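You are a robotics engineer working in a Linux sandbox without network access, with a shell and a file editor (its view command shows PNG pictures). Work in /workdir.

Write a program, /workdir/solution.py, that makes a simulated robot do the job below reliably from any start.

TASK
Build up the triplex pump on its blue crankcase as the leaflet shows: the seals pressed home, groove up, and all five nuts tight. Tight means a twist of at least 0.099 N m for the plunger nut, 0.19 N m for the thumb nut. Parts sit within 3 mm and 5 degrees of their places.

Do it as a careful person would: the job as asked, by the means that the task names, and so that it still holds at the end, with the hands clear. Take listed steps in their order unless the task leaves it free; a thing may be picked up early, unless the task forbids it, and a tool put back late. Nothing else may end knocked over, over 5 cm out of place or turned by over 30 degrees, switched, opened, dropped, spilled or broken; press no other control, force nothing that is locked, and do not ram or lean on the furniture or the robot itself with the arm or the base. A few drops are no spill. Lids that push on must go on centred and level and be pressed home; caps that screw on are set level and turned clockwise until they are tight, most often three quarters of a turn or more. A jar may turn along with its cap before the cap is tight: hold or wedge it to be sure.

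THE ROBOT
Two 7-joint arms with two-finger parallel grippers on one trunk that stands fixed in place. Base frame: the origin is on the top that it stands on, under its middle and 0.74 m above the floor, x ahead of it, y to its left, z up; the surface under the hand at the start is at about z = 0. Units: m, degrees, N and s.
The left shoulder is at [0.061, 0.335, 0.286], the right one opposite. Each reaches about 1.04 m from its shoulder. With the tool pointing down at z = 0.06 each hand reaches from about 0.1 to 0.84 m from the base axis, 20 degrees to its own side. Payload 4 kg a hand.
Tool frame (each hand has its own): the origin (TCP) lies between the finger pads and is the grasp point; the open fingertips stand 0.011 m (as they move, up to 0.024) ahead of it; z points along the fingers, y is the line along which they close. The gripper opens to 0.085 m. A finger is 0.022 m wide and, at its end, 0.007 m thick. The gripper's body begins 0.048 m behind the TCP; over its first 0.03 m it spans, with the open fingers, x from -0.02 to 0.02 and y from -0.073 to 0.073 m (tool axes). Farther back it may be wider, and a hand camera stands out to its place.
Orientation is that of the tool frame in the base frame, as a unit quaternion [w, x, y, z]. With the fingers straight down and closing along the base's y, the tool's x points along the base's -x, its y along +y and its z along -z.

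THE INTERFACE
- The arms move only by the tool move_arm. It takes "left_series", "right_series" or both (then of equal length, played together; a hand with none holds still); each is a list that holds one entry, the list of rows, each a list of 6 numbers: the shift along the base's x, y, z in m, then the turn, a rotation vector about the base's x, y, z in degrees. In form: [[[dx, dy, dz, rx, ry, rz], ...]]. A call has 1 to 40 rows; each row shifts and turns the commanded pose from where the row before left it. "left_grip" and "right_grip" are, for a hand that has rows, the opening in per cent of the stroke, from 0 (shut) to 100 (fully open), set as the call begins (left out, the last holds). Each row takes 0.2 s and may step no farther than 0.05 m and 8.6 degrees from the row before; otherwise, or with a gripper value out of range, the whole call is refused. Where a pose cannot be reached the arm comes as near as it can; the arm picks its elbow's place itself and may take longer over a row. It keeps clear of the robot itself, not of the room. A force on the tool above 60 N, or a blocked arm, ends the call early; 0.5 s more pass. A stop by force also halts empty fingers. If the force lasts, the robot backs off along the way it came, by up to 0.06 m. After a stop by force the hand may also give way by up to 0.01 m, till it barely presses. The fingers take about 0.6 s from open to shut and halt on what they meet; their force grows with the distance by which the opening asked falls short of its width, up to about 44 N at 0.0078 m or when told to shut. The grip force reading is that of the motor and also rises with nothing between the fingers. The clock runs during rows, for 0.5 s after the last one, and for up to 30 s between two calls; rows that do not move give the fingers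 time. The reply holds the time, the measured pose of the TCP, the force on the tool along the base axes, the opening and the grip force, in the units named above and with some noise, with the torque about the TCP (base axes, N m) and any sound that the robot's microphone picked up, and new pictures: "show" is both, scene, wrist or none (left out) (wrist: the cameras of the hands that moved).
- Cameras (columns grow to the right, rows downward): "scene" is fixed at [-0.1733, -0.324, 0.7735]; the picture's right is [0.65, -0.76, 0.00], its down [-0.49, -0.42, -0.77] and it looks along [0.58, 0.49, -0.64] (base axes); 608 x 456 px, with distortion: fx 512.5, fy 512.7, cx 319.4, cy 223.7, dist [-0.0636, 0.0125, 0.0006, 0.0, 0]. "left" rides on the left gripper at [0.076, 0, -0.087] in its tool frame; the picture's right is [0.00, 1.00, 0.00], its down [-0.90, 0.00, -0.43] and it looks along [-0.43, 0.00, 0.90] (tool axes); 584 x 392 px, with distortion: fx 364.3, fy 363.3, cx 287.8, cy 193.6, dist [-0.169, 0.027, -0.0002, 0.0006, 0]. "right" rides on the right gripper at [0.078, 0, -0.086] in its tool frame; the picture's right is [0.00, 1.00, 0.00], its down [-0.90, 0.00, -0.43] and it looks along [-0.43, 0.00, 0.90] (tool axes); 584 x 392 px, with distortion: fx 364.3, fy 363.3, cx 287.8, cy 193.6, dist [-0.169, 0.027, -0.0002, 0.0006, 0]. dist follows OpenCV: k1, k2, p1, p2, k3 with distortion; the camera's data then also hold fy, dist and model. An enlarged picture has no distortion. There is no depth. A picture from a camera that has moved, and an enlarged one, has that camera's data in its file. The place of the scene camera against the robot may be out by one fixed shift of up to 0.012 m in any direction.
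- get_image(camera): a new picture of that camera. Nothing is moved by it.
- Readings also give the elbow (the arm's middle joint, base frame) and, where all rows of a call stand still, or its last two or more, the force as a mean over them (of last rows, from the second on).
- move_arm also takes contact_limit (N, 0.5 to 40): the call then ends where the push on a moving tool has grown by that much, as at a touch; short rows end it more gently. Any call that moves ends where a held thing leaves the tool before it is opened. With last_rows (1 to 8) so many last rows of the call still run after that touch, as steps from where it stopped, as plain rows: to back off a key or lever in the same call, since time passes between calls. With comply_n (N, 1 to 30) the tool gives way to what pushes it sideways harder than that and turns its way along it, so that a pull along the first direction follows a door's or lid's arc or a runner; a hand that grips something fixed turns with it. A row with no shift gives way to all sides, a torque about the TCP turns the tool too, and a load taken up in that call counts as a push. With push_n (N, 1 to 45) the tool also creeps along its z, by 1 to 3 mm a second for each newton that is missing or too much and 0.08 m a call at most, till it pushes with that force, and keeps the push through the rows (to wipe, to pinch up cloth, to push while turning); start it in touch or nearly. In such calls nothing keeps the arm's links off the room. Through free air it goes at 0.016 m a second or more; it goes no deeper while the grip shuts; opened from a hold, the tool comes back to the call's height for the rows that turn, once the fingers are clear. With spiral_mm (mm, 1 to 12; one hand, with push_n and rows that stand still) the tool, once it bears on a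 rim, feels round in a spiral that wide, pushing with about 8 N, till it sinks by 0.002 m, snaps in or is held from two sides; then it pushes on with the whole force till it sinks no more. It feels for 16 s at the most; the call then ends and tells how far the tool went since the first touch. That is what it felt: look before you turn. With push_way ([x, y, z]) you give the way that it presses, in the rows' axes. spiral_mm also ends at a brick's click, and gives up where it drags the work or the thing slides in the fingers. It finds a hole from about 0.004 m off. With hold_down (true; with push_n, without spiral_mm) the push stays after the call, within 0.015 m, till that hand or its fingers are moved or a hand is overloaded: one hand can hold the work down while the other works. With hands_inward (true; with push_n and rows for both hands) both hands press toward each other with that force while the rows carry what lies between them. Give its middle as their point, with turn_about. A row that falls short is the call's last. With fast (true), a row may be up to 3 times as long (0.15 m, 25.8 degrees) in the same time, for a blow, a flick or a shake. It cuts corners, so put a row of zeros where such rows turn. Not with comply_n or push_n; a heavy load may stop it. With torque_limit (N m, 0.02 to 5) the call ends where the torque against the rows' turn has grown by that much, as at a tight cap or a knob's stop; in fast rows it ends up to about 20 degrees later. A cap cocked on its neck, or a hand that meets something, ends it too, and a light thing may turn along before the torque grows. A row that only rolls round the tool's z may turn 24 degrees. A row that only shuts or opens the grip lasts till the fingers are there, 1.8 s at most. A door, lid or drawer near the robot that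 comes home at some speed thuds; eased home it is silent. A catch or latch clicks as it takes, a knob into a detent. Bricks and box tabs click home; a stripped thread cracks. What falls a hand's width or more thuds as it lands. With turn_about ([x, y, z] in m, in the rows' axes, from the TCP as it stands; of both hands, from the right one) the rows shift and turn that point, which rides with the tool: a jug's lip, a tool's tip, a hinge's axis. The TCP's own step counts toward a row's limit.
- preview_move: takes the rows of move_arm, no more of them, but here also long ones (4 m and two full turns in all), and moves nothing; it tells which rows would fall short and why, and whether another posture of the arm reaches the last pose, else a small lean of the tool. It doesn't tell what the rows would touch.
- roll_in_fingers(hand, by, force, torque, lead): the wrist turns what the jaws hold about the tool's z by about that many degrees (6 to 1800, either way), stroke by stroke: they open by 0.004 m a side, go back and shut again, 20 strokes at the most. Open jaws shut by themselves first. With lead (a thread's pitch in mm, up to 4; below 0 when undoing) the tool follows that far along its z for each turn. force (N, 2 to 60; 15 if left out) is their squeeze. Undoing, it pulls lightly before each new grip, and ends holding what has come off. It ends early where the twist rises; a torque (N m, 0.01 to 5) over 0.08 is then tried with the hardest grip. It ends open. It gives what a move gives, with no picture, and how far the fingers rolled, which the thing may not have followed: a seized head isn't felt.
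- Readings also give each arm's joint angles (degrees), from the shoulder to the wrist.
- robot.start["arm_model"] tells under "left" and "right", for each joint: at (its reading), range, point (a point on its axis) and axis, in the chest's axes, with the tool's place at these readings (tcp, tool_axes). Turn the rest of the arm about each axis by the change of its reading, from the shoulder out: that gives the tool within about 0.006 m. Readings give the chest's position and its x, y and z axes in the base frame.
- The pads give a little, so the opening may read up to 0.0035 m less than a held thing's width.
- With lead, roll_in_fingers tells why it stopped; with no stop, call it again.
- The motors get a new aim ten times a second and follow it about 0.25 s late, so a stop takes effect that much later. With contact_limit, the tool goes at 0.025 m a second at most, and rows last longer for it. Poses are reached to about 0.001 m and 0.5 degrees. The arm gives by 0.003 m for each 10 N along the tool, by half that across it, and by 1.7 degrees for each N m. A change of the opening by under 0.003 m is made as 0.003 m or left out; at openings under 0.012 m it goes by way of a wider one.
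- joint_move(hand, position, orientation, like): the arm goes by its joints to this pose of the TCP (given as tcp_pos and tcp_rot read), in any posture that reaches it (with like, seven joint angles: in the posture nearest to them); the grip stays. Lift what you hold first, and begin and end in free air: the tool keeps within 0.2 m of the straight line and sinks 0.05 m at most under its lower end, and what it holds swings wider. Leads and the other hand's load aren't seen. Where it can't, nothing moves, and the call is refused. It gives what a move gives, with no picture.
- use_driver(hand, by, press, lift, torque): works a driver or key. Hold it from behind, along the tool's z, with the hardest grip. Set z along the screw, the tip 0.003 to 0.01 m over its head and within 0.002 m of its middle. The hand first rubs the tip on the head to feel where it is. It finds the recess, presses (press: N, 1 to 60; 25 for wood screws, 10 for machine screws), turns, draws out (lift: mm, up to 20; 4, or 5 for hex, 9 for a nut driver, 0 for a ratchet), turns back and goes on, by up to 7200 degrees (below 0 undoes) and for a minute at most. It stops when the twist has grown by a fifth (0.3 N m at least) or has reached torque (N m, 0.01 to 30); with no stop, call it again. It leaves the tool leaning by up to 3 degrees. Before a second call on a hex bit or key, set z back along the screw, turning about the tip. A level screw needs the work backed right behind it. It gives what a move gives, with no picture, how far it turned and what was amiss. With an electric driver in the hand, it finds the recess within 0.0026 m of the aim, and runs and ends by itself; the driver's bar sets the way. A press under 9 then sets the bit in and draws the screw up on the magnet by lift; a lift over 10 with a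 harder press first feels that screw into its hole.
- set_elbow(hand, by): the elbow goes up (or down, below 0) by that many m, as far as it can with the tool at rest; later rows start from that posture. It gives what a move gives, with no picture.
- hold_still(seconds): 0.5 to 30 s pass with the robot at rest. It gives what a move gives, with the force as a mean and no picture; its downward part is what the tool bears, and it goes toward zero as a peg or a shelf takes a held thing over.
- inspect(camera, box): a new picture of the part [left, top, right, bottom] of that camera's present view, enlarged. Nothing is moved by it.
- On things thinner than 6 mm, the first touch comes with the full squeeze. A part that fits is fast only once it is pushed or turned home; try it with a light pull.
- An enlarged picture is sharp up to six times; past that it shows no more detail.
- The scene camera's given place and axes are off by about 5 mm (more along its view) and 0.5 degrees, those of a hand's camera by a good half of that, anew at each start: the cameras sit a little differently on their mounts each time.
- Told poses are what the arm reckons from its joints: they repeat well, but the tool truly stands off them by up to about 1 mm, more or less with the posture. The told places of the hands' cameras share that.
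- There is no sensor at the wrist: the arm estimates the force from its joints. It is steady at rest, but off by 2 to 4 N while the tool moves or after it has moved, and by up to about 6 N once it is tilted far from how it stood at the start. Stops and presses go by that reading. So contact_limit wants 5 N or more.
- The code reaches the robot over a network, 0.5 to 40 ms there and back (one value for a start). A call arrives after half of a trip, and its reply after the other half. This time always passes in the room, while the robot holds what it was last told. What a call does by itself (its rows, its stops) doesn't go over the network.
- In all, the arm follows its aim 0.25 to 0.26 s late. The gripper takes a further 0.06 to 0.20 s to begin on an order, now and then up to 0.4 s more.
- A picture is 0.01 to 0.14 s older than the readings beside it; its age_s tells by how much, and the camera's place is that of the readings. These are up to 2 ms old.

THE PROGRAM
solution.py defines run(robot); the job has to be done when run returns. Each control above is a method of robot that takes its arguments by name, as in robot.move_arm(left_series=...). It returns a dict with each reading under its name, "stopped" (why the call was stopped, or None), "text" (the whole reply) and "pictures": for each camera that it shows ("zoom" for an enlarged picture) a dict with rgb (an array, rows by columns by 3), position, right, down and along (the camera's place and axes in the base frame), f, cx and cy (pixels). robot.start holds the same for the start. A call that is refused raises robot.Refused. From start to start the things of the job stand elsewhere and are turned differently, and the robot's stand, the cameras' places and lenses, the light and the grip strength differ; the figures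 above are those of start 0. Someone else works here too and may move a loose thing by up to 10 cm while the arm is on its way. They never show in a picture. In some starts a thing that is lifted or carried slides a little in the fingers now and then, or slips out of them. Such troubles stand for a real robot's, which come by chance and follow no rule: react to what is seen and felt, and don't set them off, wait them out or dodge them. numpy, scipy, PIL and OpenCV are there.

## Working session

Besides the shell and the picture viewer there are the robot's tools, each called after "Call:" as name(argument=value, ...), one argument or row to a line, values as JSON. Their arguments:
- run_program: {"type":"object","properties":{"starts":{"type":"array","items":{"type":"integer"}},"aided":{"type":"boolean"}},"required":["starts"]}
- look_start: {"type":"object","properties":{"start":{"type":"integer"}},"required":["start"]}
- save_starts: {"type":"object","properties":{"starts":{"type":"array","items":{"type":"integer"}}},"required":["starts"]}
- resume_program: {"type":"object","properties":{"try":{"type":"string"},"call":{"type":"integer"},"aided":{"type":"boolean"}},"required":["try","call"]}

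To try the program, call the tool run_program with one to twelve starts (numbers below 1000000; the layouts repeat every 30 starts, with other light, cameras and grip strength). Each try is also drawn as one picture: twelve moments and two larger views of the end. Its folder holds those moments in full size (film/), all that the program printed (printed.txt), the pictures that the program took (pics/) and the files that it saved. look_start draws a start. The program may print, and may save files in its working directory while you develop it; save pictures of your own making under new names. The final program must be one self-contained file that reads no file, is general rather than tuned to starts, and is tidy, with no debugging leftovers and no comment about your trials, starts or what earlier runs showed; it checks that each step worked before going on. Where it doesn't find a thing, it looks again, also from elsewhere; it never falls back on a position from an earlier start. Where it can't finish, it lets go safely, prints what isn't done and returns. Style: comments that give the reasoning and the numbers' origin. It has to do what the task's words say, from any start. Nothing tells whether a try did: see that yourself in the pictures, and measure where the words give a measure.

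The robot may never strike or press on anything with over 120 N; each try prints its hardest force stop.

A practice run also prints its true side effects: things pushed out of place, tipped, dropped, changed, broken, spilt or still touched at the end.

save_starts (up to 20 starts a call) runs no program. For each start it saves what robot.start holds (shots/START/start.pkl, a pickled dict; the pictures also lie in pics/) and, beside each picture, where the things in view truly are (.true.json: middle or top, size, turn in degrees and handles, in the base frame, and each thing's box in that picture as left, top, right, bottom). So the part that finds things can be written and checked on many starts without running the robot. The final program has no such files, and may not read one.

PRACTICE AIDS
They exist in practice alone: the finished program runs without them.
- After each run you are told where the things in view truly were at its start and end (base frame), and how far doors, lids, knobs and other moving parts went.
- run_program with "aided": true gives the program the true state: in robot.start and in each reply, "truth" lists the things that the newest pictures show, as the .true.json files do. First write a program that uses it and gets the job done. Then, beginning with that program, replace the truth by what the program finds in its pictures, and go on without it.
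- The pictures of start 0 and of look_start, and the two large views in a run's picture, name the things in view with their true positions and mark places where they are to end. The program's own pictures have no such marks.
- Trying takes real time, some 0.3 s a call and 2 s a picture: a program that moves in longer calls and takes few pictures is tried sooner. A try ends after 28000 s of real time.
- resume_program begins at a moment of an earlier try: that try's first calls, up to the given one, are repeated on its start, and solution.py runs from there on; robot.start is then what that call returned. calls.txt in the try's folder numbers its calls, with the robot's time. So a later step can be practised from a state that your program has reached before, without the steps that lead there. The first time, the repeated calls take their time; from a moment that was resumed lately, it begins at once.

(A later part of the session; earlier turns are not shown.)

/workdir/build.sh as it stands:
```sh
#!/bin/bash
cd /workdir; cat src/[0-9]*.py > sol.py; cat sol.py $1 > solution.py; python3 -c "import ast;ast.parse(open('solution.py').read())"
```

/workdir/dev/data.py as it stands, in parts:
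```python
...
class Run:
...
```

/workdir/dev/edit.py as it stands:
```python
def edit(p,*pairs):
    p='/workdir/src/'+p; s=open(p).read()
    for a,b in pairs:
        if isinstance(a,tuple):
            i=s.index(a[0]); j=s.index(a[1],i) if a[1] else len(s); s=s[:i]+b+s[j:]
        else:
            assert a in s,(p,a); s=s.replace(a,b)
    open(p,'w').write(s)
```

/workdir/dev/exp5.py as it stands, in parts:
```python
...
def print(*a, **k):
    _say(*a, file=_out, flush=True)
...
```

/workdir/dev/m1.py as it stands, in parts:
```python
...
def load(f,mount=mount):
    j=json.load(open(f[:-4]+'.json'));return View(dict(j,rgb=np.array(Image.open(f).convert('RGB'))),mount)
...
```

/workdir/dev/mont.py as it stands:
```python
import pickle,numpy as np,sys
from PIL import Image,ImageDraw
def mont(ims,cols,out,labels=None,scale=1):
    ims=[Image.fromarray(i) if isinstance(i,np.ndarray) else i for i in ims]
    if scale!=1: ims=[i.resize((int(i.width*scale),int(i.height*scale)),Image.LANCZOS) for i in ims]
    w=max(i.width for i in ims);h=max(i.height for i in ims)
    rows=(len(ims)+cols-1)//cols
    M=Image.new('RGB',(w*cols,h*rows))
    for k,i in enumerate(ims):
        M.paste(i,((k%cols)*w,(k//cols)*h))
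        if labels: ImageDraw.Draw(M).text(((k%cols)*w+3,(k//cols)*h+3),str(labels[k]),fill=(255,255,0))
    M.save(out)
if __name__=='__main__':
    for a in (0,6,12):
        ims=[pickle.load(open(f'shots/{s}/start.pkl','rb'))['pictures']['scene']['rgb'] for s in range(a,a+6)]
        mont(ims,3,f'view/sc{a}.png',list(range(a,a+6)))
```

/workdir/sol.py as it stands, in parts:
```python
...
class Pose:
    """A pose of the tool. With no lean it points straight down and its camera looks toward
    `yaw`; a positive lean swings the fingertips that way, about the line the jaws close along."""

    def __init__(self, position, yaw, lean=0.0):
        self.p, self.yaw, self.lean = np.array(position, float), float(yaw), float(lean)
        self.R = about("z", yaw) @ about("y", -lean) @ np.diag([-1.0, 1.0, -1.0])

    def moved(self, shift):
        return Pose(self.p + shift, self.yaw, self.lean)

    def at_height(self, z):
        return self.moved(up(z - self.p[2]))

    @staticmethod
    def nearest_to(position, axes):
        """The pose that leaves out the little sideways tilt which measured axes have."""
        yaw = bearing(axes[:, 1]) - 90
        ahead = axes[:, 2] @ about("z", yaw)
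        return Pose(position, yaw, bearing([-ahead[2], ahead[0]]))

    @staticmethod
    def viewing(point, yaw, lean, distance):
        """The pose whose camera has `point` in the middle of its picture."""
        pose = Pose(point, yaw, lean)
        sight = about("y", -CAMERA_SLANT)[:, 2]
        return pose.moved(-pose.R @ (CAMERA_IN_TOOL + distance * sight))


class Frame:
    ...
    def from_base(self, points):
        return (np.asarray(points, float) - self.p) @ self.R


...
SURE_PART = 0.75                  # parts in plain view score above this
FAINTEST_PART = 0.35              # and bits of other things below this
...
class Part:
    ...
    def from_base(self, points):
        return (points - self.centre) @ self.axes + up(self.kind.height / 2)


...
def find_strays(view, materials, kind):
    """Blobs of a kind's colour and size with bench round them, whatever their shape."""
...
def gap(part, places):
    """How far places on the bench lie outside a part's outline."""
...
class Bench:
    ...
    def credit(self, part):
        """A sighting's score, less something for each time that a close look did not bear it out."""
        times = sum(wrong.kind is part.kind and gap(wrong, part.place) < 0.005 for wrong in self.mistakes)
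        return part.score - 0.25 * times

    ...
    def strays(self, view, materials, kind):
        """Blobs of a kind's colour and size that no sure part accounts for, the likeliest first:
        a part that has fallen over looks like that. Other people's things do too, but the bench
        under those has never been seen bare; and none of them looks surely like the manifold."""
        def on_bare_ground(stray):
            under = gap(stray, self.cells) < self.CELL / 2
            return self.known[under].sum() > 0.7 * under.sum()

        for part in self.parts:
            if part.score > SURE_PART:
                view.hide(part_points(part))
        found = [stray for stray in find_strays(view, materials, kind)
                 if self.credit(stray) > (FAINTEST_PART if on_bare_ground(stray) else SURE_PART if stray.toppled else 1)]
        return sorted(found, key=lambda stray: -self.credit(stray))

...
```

```bash
cd /workdir; cp keep/final2.py solution.py; cut -c1-190 runs/039*/debug.txt
```

```text
Setback: no manifold is found where it can be gripped.
   #1 move_ r1 t1492.4 p[ 0.6199 -0.5424  0.2504] F[ 0.5  1.3 -0.4] Tz-0.02 w0.0851 q[-18  53  20  35 -19 103 -17] 
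   #2 move_ r10 t1495.1 p[ 0.5807 -0.5039  0.3094] F[-1.   1.6  0.6] Tz-0.18 w0.0851 q[ 18  19  37  95   5  44 -33] 
   #4 move_ r9 t1498.1 p[ 0.5649 -0.4607  0.1395] F[-0.7  1.7  0.7] Tz-0.08 w0.0851 q[ 32  42  47 101  -2  36 -70] 
   #8 move_ r22 t1504.0 p[ 0.5496 -0.5476  0.3093] F[1.6 0.3 0. ] Tz0.0 w0.0851 q[-66  45 -58  66   7  81  79] 
   #10 set_e r t1506.9 p[ 0.5493 -0.5479  0.3097] F[ 0.4 -0.8  0.4] Tz0.06 w0.0851 q[-48  34 -13  67 -23  84 100] 
   #11 move_ r10 t1509.4 p[ 0.5672 -0.509   0.1048] F[-0.6  0.8  0.6] Tz-0.01 w0.0275 q[-19  42   1  84  -1  54  66] 
   #14 move_ r18 t1515.8 p[ 0.6028 -0.474   0.0344] F[-0.6  2.7  1.2] Tz0.01 w0.0275 q[-14  51   1  81  -1  48  61] 
   #15 move_ r4 t1517.2 p[ 0.6014 -0.476   0.0352] F[0.5 1.6 1.2] Tz-0.04 w0.0275 q[-14  50   1  81  -1  48  61] 
   #16 move_ r1 t1518.0 p[ 0.6015 -0.4766  0.0352] F[0.5 3.1 2.6] Tz-0.01 w0.0216 q[-15  50   1  81  -1  48  61] 
   #17 move_ r4 t1519.3 p[ 0.6108 -0.4656  0.1046] F[-0.8  0.2 -4.4] Tz-0.1 w0.0216 q[-14  45   1  77  -1  58  60] 
   #18 move_ r14 t1522.7 p[ 0.5224 -0.5369  0.104 ] F[ 1.4 -2.  -3.5] Tz0.24 w0.0216 q[-77  70 -37  86 -33  63 132] 
   #19 move_ r3 t1523.8 p[ 0.5216 -0.5374  0.0793] F[ 2.1 -1.6 -2.2] Tz0.24 w0.0216 q[-77  73 -36  85 -33  62 134] 
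   #20 move_ r20 t1526.6 p[ 0.5221 -0.5368  0.0693] F[ 1.5 -1.8 -0.7] Tz0.18 w0.0216 q[-77  74 -36  85 -32  61 135] stopped in row 12 (right hand): the force on the tool changed by as much a
   #21 move_ r1 t1527.5 p[ 0.5222 -0.5369  0.0695] F[ 1.1 -0.9  1.1] Tz0.12 w0.0279 q[-77  74 -36  85 -32  61 135] 
   #22 move_ r3 t1528.7 p[ 0.5218 -0.5367  0.1193] F[ 2.3 -1.3 -1.4] Tz0.15 w0.0279 q[-77  68 -38  86 -33  64 131] 
   #23 set_e r t1530.5 p[ 0.5223 -0.5372  0.1193] F[ 1.8 -1.5  0.1] Tz0.16 w0.0279 q[-60  61  -6  86 -58  81 148] 
   #24 move_ r20 t1535.4 p[ 0.534  -0.5454  0.1169] F[-1.   1.2  0.5] Tz-0.09 w0.0581 q[  6  49  54  88 -42  66  23] 
   #27 move_ r16 t1540.3 p[ 0.5136 -0.5485  0.047 ] F[-0.7  2.   0.4] Tz-0.01 w0.0581 q[  3  52  50  95 -47  56  31] 
   #28 move_ r1 t1542.0 p[ 0.5135 -0.5486  0.0472] F[-0.1  1.8  1.1] Tz0.0 w0.042 q[  3  52  50  95 -47  56  31] 
   #29 move_ r4 t1543.3 p[ 0.5267 -0.5562  0.1172] F[ 0.7  0.4 -5.9] Tz-0.15 w0.042 q[  4  48  54  89 -42  65  26] 
   #30 set_e r t1545.3 p[ 0.5266 -0.5565  0.1171] F[ 0.4  1.4 -3.6] Tz-0.07 w0.042 q[-15  40  18  88 -14  55   4] 
   #31 move_ r15 t1548.8 p[ 0.4155 -0.2614  0.1819] F[-0.7  0.9 -4.1] Tz-0.03 w0.042 q[ 25  16  18 113  -7  51 -49] 
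   #34 move_ r38 t1556.6 p[ 0.4164 -0.2608  0.1049] F[-0.4  0.9 -3.2] Tz-0.07 w0.042 q[ 23  25  16 119 -11  37 -45] stopped in row 36 (right hand): the force on the tool changed by as much a
   #35 move_ r1 t1557.5 p[ 0.4165 -0.2608  0.1049] F[-1.   0.4 -0.1] Tz-0.07 w0.0587 q[ 23  25  16 119 -11  37 -45] 
   #36 move_ r3 t1558.6 p[ 0.4161 -0.261   0.1652] F[ 0.1  0.9 -0.5] Tz-0.13 w0.0587 q[ 25  18  18 115  -7  48 -48] 
   #37 move_ r17 t1562.9 p[ 0.4493 -0.2277  0.2079] F[-2.5  1.3 -0.4] Tz0.03 w0.0851 q[19 32 -2 86  9 81 20] 
   #40 move_ r3 t1564.5 p[ 0.4486 -0.2275  0.3107] F[-1.8  1.7 -1. ] Tz0.01 w0.0851 q[19 27 -2 74  9 97 23] 
real 78 from 18:51:40
```

View /workdir/runs/039_start154/film.png

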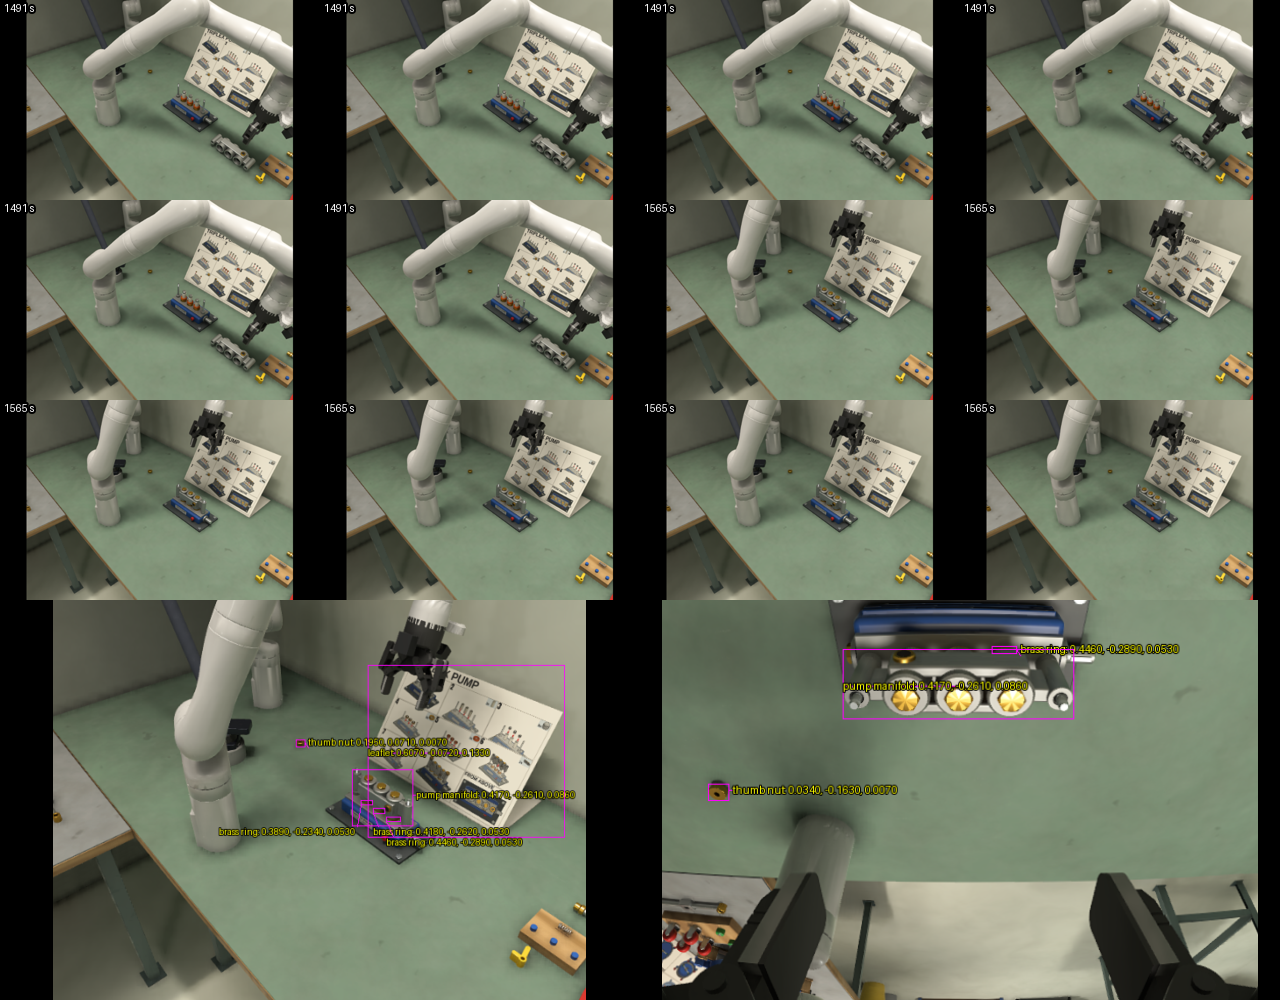

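```bash
cd /workdir; python3 dev/unused.py; awk 'length>120{print FILENAME": "FNR": "length}' sol.py; wc -l sol.py
```

```text
unused name CELL 819
unused name FENCE 820
sol.py: 878: 121
1794 sol.py
```

```bash
cd /workdir; cat > dev/q5.py <<'E'
from data import *
n=0
for d in sorted(glob.glob('runs/0*')):
    try: log=pickle.load(open(d+'/log.pkl','rb'))
    except Exception: continue
    try: case=Run(d).case
    except Exception: case=None
    n+=1
    for i,(name,a,o) in enumerate(log):
        if o.get('stopped') and 'left the tool' in o['stopped'] and name=='move_arm':
            h='left' if 'left_series' in a else 'right'
            p=case.from_base(o[h+'_tcp_pos']).round(3) if case else None;w=log[i-1][2].get(h+'_width')
            print(d[5:],i,'w',w,'rows',len(a[h+'_series'][0]),o['stopped'][:22],'case frame',p)
print(n)
E
python3 dev/q5.py; cat runs/034*/printed.txt | sort | uniq -c; cat runs/032*/printed.txt | sort | uniq -c
```

```text
     11 Setback: no manifold is found where it can be gripped.
      1 Setback: the fingers did not close on the brass ring.
      4 Setback: the fingers did not close on the plunger nut.
      4 Setback: the part slipped from the fingers.
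      1 Stopped: no manifold is found where it can be gripped. Not fitted: manifold, thumb nut, thumb nut.
     11 The pump is built.
      1 Setback: the fingers did not close on the seal.
      2 Setback: the fingers did not close on the thumb nut.
      6 Setback: the part slipped from the fingers.
      1 Setback: the plunger does not go down onto its seat.
     12 The pump is built.Traceback (most recent call last):
  File "/workdir/dev/q5.py", line 9, in <module>
    for i,(name,a,o) in enumerate(log):
          ^^^^^^^^^^
ValueError: too many values to unpack (expected 3)
```

```bash
cd /workdir; cat > dev/q5.py <<'E'
from data import *
n=0
for d in sorted(glob.glob('runs/0*')):
    try: log=pickle.load(open(d+'/log.pkl','rb'));assert len(log[0])==3 and log[0][0]=='start'
    except Exception: continue
    try: case=Run(d).case
    except Exception: case=None
    n+=1
    for i,(name,a,o) in enumerate(log):
        if o.get('stopped') and 'left the tool' in o['stopped'] and name=='move_arm':
            h='left' if 'left_series' in a else 'right'
            p=case.from_base(o[h+'_tcp_pos']).round(3) if case else None;w=log[i-1][2].get(h+'_width')
            print(d[5:],i,'w',w,'rows',len(a[h+'_series'][0]),o['stopped'][:22],'case frame',p)
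print(n)
E
python3 dev/q5.py; ls runs/034_start146; sed -n 1,12p runs/034_start146/calls.txt | cut -c1-200
```

```text
012_start0 311 w 0.0252 rows 3 stopped in row 3 (left case frame [0.361 0.193 0.072]
012_start4 159 w 0.0291 rows 3 stopped in row 3 (righ case frame [-0.221  0.138  0.064]
012_start4 194 w 0.0291 rows 24 stopped in row 4 (righ case frame [-0.137 -0.12   0.159]
012_start4 231 w 0.0 rows 12 stopped in row 1 (righ case frame [-0.073  0.175  0.072]
014_start1 178 w 0.0316 rows 1 stopped in row 1 (left case frame [-0.041 -0.002  0.125]
014_start1 427 w 0.0 rows 1 stopped in row 1 (left case frame [-0.04  -0.001  0.125]
014_start1 446 w 0.0 rows 1 stopped in row 1 (left case frame [-0.04   0.001  0.125]
014_start4 326 w 0.0291 rows 3 stopped in row 3 (righ case frame [-0.221  0.139  0.064]
014_start4 462 w 0.0177 rows 1 stopped in row 1 (righ case frame [-0.04  -0.001  0.094]
015_start16 353 w 0.022 rows 1 stopped in row 1 (righ case frame [ 0.04  -0.     0.093]
015_start16 369 w 0.022 rows 1 stopped in row 1 (righ case frame [0.04  0.001 0.094]
015_start8 205 w 0.0285 rows 21 stopped in row 1 (righ case frame [-0.092  0.209  0.041]
018_start4 360 w 0.026 rows 3 stopped in row 3 (righ case frame [0.329 0.03  0.07 ]
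018_start4 385 w 0.0251 rows 3 stopped in row 3 (righ case frame [-0.199 -0.085  0.068]
019_start24 91 w 0.0275 rows 3 stopped in row 3 (righ case frame [-0.269  0.213  0.065]
020_start10 362 w 0.0252 rows 21 stopped in row 4 (left case frame [0.228 0.036 0.19 ]
021_start23 178 w 0.0289 rows 14 stopped in row 6 (left case frame [-0.015 -0.076  0.14 ]
021_start23 208 w 0.0 rows 17 stopped in row 1 (left case frame [ 0.043 -0.135  0.065]
021_start26 120 w 0.0155 rows 13 stopped in row 7 (left case frame [-0.095  0.154  0.131]
021_start26 401 w 0.026 rows 3 stopped in row 3 (left case frame [0.209 0.029 0.071]
021_start34 339 w 0.0148 rows 12 stopped in row 1 (righ case frame [0.337 0.198 0.07 ]
021_start34 435 w 0.0252 rows 3 stopped in row 3 (righ case frame [ 0.255 -0.139  0.068]
021_start34 462 w 0.0252 rows 3 stopped in row 3 (righ case frame [ 0.284 -0.156  0.04 ]
027_start126 107 w 0.0157 rows 3 stopped in row 3 (left case frame None
76
calls.txt
film
film.png
pics
printed.txt
solution.py
1 2.1 s move_arm
2 3.7 s move_arm
3 11.1 s joint_move
4 11.8 s move_arm
5 12.5 s move_arm
6 15.3 s joint_move
7 15.3 s get_image
8 17.9 s move_arm
9 17.9 s get_image
10 22.1 s move_arm
11 22.1 s get_image
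12 26.4 s move_arm
```

```bash
cd /workdir/dev; cat > e.py <<'E'
from edit import edit
edit('50_space.py',
 (('        def on_bare_ground(stray):','        for part in self.parts:\n            if part.score > SURE_PART'),
'''        def likely(stray):
            under = gap(stray, self.cells) < self.CELL / 2
            if self.known[under].sum() > 0.7 * under.sum():
                return self.credit(stray) > FAINTEST_PART
            return stray.toppled and self.credit(stray) > SURE_PART

'''),
 (('        found = [stray for stray in find_strays(view, materials, kind)','    @staticmethod\n    def shown_gone'),
'''        return sorted(filter(likely, find_strays(view, materials, kind)), key=lambda stray: -self.credit(stray))

'''))
E
python3 e.py; cd ..; ./build.sh; awk 'length>120{print FILENAME": "FNR": "length}' sol.py; python3 -m pyflakes sol.py 2>&1 | head; diff keep/final2.py sol.py
```

```text
python3.13: No module named pyflakes
335,338c335,337
< def rough_crankcase(views):
<     """Best guess at the crankcase, and its score from 0 to 1. From above it shows two blue bands
<     0.17 m long beside the deck; those in the leaflet's drawings are half as long. A slanting
<     view shows one band only, which puts the guess off by up to 0.04 m."""
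---
> def find_pattern(view, image, height, pattern):
>     """Where a long, level thing best fits a map of its colour in a view, and the sum over the map
>     there. `pattern(along, across)` weighs each place by its distances from the thing's middle."""
341c340
<     level = np.stack(np.broadcast_arrays(xs[:, None], ys[None, :], 0.04), axis=-1)
---
>     level = sample(image, view.project(np.stack(np.broadcast_arrays(xs[:, None], ys[None, :], height), axis=-1)))
343,352c342,347
<     for view in views:
<         blue = sample(blueness(view.rgb), view.project(level))
<         for yaw in range(0, 180, 3):
<             along, across = np.abs(offsets @ about("z", yaw)[:2, :2]).transpose(2, 0, 1)
<             bands = (along < 0.088) & (across > 0.027) & (across < 0.041)
<             bare = (along < 0.115) & (across < 0.07) & ((along > 0.092) | (across < 0.024))
<             score = cv2.filter2D(blue, -1, ((bands - 0.7 * bare) / bands.sum()).astype(np.float32))
<             i, j = np.unravel_index(score.argmax(), score.shape)
<             if score[i, j] > best[1]:
<                 best = Frame([xs[i], ys[j], 0.0], yaw), float(score[i, j])
---
>     for yaw in range(0, 180, 3):
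>         weights = pattern(*np.abs(offsets @ about("z", yaw)[:2, :2]).transpose(2, 0, 1))
>         score = cv2.filter2D(level, -1, weights.astype(np.float32))
>         i, j = np.unravel_index(score.argmax(), score.shape)
>         if score[i, j] > best[1]:
>             best = Frame([xs[i], ys[j], 0.0], yaw), float(score[i, j])
355a351,362
> def rough_crankcase(views):
>     """Best guess at the crankcase, and its score. From above it shows two blue bands 0.17 m long
>     beside the deck; those in the leaflet's drawings are half as long. A slanting view shows one
>     band only, which puts the guess off by up to 0.04 m."""
>     def pattern(along, across):
>         bands = (along < 0.088) & (across > 0.027) & (across < 0.041)
>         bare = (along < 0.115) & (across < 0.07) & ((along > 0.092) | (across < 0.024))
>         return (bands - 0.7 * bare) / bands.sum()
> 
>     return max((find_pattern(view, blueness(view.rgb), 0.04, pattern) for view in views), key=lambda found: found[1])
> 
> 
422a430,432
> PLUG_WIDTH = 0.021                                        # the hexagon on each
> RAIL_MIDDLE, RAIL_HALF = (0.0, 0.020, 0.029), (0.052, 0.013)      # the flat rail along each side
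> PORT_MIDDLE, PORT_RADII = (-0.042, 0.025, 0.028), (0.0054, 0.009)  # and the brass port on that
436a447,450
>         self.toppled = kind is MANIFOLD and tip == LYING
>         if self.toppled:                          # it falls sideways, and rests on a port and a rail's end
>             self.centre = self.place + up(0.023)
>             self.axes = about("z", yaw + 90) @ about("y", -2.7) @ about("x", 90)
561a576,586
> def find_toppled(view, materials):
>     """The likeliest place for a manifold on its side: a pale bar with bench all round it."""
>     def pattern(along, across):
>         bar = (along < 0.085) & (across < 0.02)
>         around = (along < 0.11) & (across < 0.05) & ((along > 0.097) | (across > 0.036))
>         return bar / bar.sum() - around / around.sum()
> 
>     bar, contrast = find_pattern(view, materials.pale * ~view.hidden - materials.bench, 0.03, pattern)
>     return Part(MANIFOLD, bar.p, bar.yaw + 90, LYING, contrast - 1)
> 
> 
563a589,590
>     if kind is MANIFOLD:
>         return [find_toppled(view, materials)]
607a635,645
> def toppled_outline(eye):
>     """As part_outline, for a manifold on its side: the upper rail and port, the ends of the heads
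>     and ears, and the ears' flanks below their webs."""
>     side = about("x", 90)
>     edges = [rectangle(RAIL_HALF, 0, 50) @ side + RAIL_MIDDLE]
>     edges += [circle(0, 0, radius, 24) @ side + PORT_MIDDLE for radius in PORT_RADII]
>     for xs, radius, top in ((ROD_XS, HEAD_RADIUS, HEAD_TOP), (STUD_XS, EAR_RADIUS, EAR_TOP)):
>         edges += [circle(x, z, radius, 14, bearing(eye - [x, 0, 0]), 140) for x in xs for z in (0, top)]
>     return np.vstack(edges + [flanks(eye, x, EAR_RADIUS, 0, 0.013, 8) for x in STUD_XS])
> 
> 
644c682,683
<         outline = part_outline(part.kind, part.from_base(view.eye))
---
>         eye = part.from_base(view.eye)
>         outline = toppled_outline(eye) if part.toppled else part_outline(part.kind, eye)
673,678c712,721
<     ways = [[Part(kind, place, guess.yaw)]]
<     if kind is not MANIFOLD:
<         ways.append([Part(kind, place, guess.yaw + turn, LYING) for turn in range(0, 180, 9)])
<     if kind is not MANIFOLD and kind not in REVERSIBLE:
<         ways.append([Part(kind, place, 0.0, HEADLONG)])
<         ways.append([Part(kind, place, guess.yaw + turn, LYING) for turn in range(180, 360, 9)])
---
>     if kind is MANIFOLD:
>         row = guess.yaw + guess.tip
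>         ways = [[Part(kind, place, row)],
>                 [Part(kind, place, row + side + turn, LYING) for side in (-90, 90) for turn in range(-6, 7, 2)]]
>     else:
>         ways = [[Part(kind, place, guess.yaw)],
>                 [Part(kind, place, guess.yaw + turn, LYING) for turn in range(0, 180, 9)]]
>         if kind not in REVERSIBLE:
>             ways += [[Part(kind, place, 0.0, HEADLONG)],
>                      [Part(kind, place, guess.yaw + turn, LYING) for turn in range(180, 360, 9)]]
694,702c737,745
<     the least and greatest x and y and the foremost z; all boxes reach back to the wrist."""
<     half, tip = opening / 2, fingertip(opening)
<     return np.array([[-0.011, 0.011, half, half + 0.007, tip],            # fingertip
<                      [-0.011, 0.011, half, half + 0.013, tip - 0.007],    # finger
<                      [-0.018, 0.018, -1.0, half + 0.040, tip - 0.044],    # links
<                      [-0.021, 0.021, -1.0, 0.074, -0.047],                # palm
<                      [-0.039, 0.039, -1.0, 0.074, -0.077],                # body
<                      [-0.055, 0.100, -1.0, 0.020, -0.082],                # camera and plug
<                      [-0.050, 0.080, -1.0, 0.050, -0.135]])               # wrist module
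---
>     the least and greatest x, y and z."""
>     half, tip, wrist = opening / 2, fingertip(opening), -WRIST_TO_TCP - 0.05
>     return np.array([[-0.011, 0.011, half, half + 0.007, wrist, tip],            # fingertip
>                      [-0.011, 0.011, half, half + 0.013, wrist, tip - 0.007],    # finger
>                      [-0.018, 0.018, -1.0, half + 0.040, wrist, tip - 0.044],    # links
>                      [-0.021, 0.021, -1.0, 0.074, wrist, -0.047],                # palm
>                      [-0.039, 0.039, -1.0, 0.074, wrist, -0.077],                # body
>                      [-0.055, 0.100, -1.0, 0.020, wrist, -0.082],                # camera and plug
>                      [-0.050, 0.080, -1.0, 0.050, wrist, -0.135]])               # wrist module
708,711c751,753
<     near = (np.abs(x) < 0.2) & (np.abs(y) < 0.2) & (z > -WRIST_TO_TCP - 0.05)
<     x, y, z = x[near, None], np.abs(y[near, None]), z[near, None]
<     gaps = [np.maximum(boxes[:, 0] - x, x - boxes[:, 1]), np.maximum(boxes[:, 2] - y, y - boxes[:, 3]),
<             z - boxes[:, 4]]
---
>     near = (np.abs(x) < 0.2) & (np.abs(y) < 0.2) & (z > boxes[:, 4].min())
>     gaps = [np.maximum(boxes[:, 2 * k] - values[near, None], values[near, None] - boxes[:, 2 * k + 1])
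>             for k, values in enumerate((x, np.abs(y), z))]
764a807,809
>     if part.tip == LYING:
>         half = STUD_XS[1] + EAR_RADIUS if part.toppled else part.kind.radius
>         return np.maximum(np.abs(x) - part.kind.height / 2, np.abs(y) - half)
768,769d812
<     if part.tip == LYING:
<         return np.maximum(np.abs(x) - part.kind.height / 2, np.abs(y) - part.kind.radius)
826,827c869,870
<         under those has never been seen bare."""
<         def on_bare_ground(stray):
---
>         under those has never been seen bare; and none of them looks surely like the manifold."""
>         def likely(stray):
829c872,874
<             return self.known[under].sum() > 0.7 * under.sum()
---
>             if self.known[under].sum() > 0.7 * under.sum():
>                 return self.credit(stray) > FAINTEST_PART
>             return stray.toppled and self.credit(stray) > SURE_PART
834,836c879
<         found = [stray for stray in find_strays(view, materials, kind)
<                  if self.credit(stray) > FAINTEST_PART and on_bare_ground(stray)]
<         return sorted(found, key=lambda stray: -self.credit(stray))
---
>         return sorted(filter(likely, find_strays(view, materials, kind)), key=lambda stray: -self.credit(stray))
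862,864c905,907
<         """Points on top of whatever covers the cells that are not known. Small things lie flat,
<         under 0.04 m. A wide one is taken for a leaflet, whose board rises away from the robot
<         twice as fast as it recedes, up to 0.27 m."""
---
>         """Points on the top and sides of whatever covers the cells that are not known. Small things
>         lie flat, under 0.04 m. A wide one is taken for a leaflet, whose board rises away from the
>         robot twice as fast as it recedes, up to 0.27 m."""
871c914,916
<         return (self.cells + heights[..., None] * up(1))[heights > 0]
---
>         sides = wide > cv2.erode(wide, np.ones((3, 3)))
>         return np.vstack([(self.cells + heights[..., None] * up(1))[heights > 0]]
>                          + [self.cells[sides & (heights > z)] + up(z) for z in np.arange(0.04, 0.27, 0.04)])
1069,1071c1114,1116
< def open_width(kind):
<     """Jaws that pass a part with 8 mm on each side."""
<     return 2 * kind.radius + 0.016
---
> def open_width(part):
>     """Jaws that pass a part with 8 mm on each side, or go between the manifold's plugs."""
>     return PLUG_WIDTH + 0.007 if part.toppled else 2 * part.kind.radius + 0.016
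1082a1128,1129
>     if part.toppled:                              # see PlugHold; the fingertips go 12 mm past the plug's axis
>         return Pose(part.to_base(up(HEAD_TOP + PAD)) + up(fingertip(PLUG_WIDTH) - 0.012), yaw)
1096,1098c1143,1147
< def hover_pose(pose):
<     """From here the camera has the whole of the part that the pose is to grip in its picture."""
<     return pose.moved(up(0.07) + 0.015 * pose.R[:, 0])
---
> def hover_pose(pose, part=None):
>     """From here the camera has the whole of the part that the pose is to grip in its picture. A
>     toppled manifold is longer than the jaws are wide, so it has to show ahead of the fingertips."""
>     back = (part.centre - pose.p) @ pose.R[:, 0] - 0.015 if part and part.toppled else 0.015
>     return pose.moved(up(0.07) + back * pose.R[:, 0])
1106c1155
<         self.kind, self.centre = kind, np.array(centre, float)
---
>         self.kind, self.centre, self.width = kind, np.array(centre, float), 2 * kind.radius
1114c1163,1164
<         return Hold(part.kind, (part.centre - pose.p) @ pose.R * [1, 0, 1], pose.lean + tip)
---
>         centre = (part.centre - pose.p) @ pose.R * [1, 0, 1]
>         return (PlugHold if part.toppled else Hold)(part.kind, centre, pose.lean + tip)
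1132a1183,1187
>     def at_rest(self, place, yaw):
>         """The part as a tool with that yaw sets it down."""
>         tip = self.setting_down()[1]
>         return Part(self.kind, place, yaw + 180 * (tip < 0), abs(tip))
> 
1142c1197
<         return np.vstack([hand_boxes(2 * radius), [low[0], high[0], -1.0, high[1], high[2]]])
---
>         return np.vstack([hand_boxes(self.width), [low[0], high[0], -1.0, high[1], low[2], high[2]]])
1159a1215,1231
> class PlugHold(Hold):
>     """The jaws cannot span the manifold's length. So a toppled one is pinched by its middle plug,
>     with the fingers' edges flat on the head, and turned up. The wrist manages 70 degrees, which
>     leaves it well inside the 33 from which it settles on its foot. That needs the camera to end
>     on top: held the other way round, the manifold is just moved."""
> 
>     def __init__(self, kind, centre, lean):
>         super().__init__(kind, centre, lean)
>         self.width, self.axes = PLUG_WIDTH, self.axes @ about("z", 90)
> 
>     def setting_down(self):
>         return (-70.0, UPRIGHT) if self.lean < 0 else (0.0, LYING)
> 
>     def at_rest(self, place, yaw):
>         return Part(MANIFOLD, place, yaw + 90) if self.lean < 0 else Part(MANIFOLD, place, yaw, LYING)
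> 
> 
1162c1234
<     boxes, hover = hand_boxes(open_width(part.kind)), hover_pose(pose)
---
>     boxes, hover = hand_boxes(open_width(part)), hover_pose(pose, part)
1212c1284
<         self.robot, self.hold = robot, None
---
>         self.robot, self.hold, self.opening = robot, None, STROKE
1406c1478
<                 if self.go(hover_pose(pose), open_width(kind)):
---
>                 if self.go(hover_pose(pose, part), open_width(part)):
1428,1429c1500,1503
<         arm = self.arm
<         if not arm.sink(pose, 10, 0.005) and arm.p[2] > pose.p[2] + 0.002:
---
>         """A plug is only 5 mm high, so the fingers come down clear of its head and then slide up to that."""
>         arm, self.opening = self.arm, open_width(part)
>         clear = pose.moved(0.003 * part.axes[:, 2]) if part.toppled else pose
>         if not arm.sink(clear, 10, 0.005) and arm.p[2] > pose.p[2] + 0.002:
1430a1505,1506
>         if part.toppled:
>             arm.follow(straight(clear, pose, 0.001))
1442c1518
<         return self.hold is not None and abs(self.arm.read("width") - 2 * self.hold.kind.radius) < 0.0025
---
>         return self.hold is not None and abs(self.arm.read("width") - self.hold.width) < 0.0025
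1459c1535
<         room = cKDTree(points[points[:, 2] < 0.15, :2]).query(places[:, :2])[0] - size
---
>         room = cKDTree(points[:, :2]).query(places[:, :2])[0] - size
1468c1544
<         lean, tip = hold.setting_down()
---
>         lean, _ = hold.setting_down()
1470,1471c1546,1547
<             for yaw in arm.pose.yaw + np.array(sorted(range(-160, 181, 20), key=abs)):
<                 part = Part(hold.kind, place, yaw + 180 * (tip < 0), abs(tip))
---
>             for yaw in arm.pose.yaw + np.array(sorted(range(-170, 181, 10), key=abs)):
>                 part = hold.at_rest(place, yaw)
1500,1501c1576,1578
<         kind, self.hold = self.hold.kind, None
<         self.arm.set_jaws(open_width(kind))
---
>         """Opens the jaws as wide as they came down to the part."""
>         self.hold = None
>         self.arm.set_jaws(self.opening)
1644c1721
<             if not self.go(pose.at_height(max(LOOK_Z, pose.p[2] + 0.04)), open_width(seat.kind)):
---
>             if not self.go(pose.at_height(max(LOOK_Z, pose.p[2] + 0.04)), open_width(part)):
1654c1731
<         self.arm.rise(LOOK_Z, open_width(seat.kind), 0.025)
---
>         self.arm.rise(LOOK_Z, self.opening, 0.025)
1661,1662c1738
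<             self.hold = None
<             arm.set_jaws(open_width(seat.kind))
---
>             self.let_go()
```

```bash
cd /workdir; ./build.sh; cp sol.py keep/cand3.py; rm -rf keep/src_cand3; cp -r src keep/src_cand3; cmp solution.py keep/cand3.py
```

```text
(no output)
```

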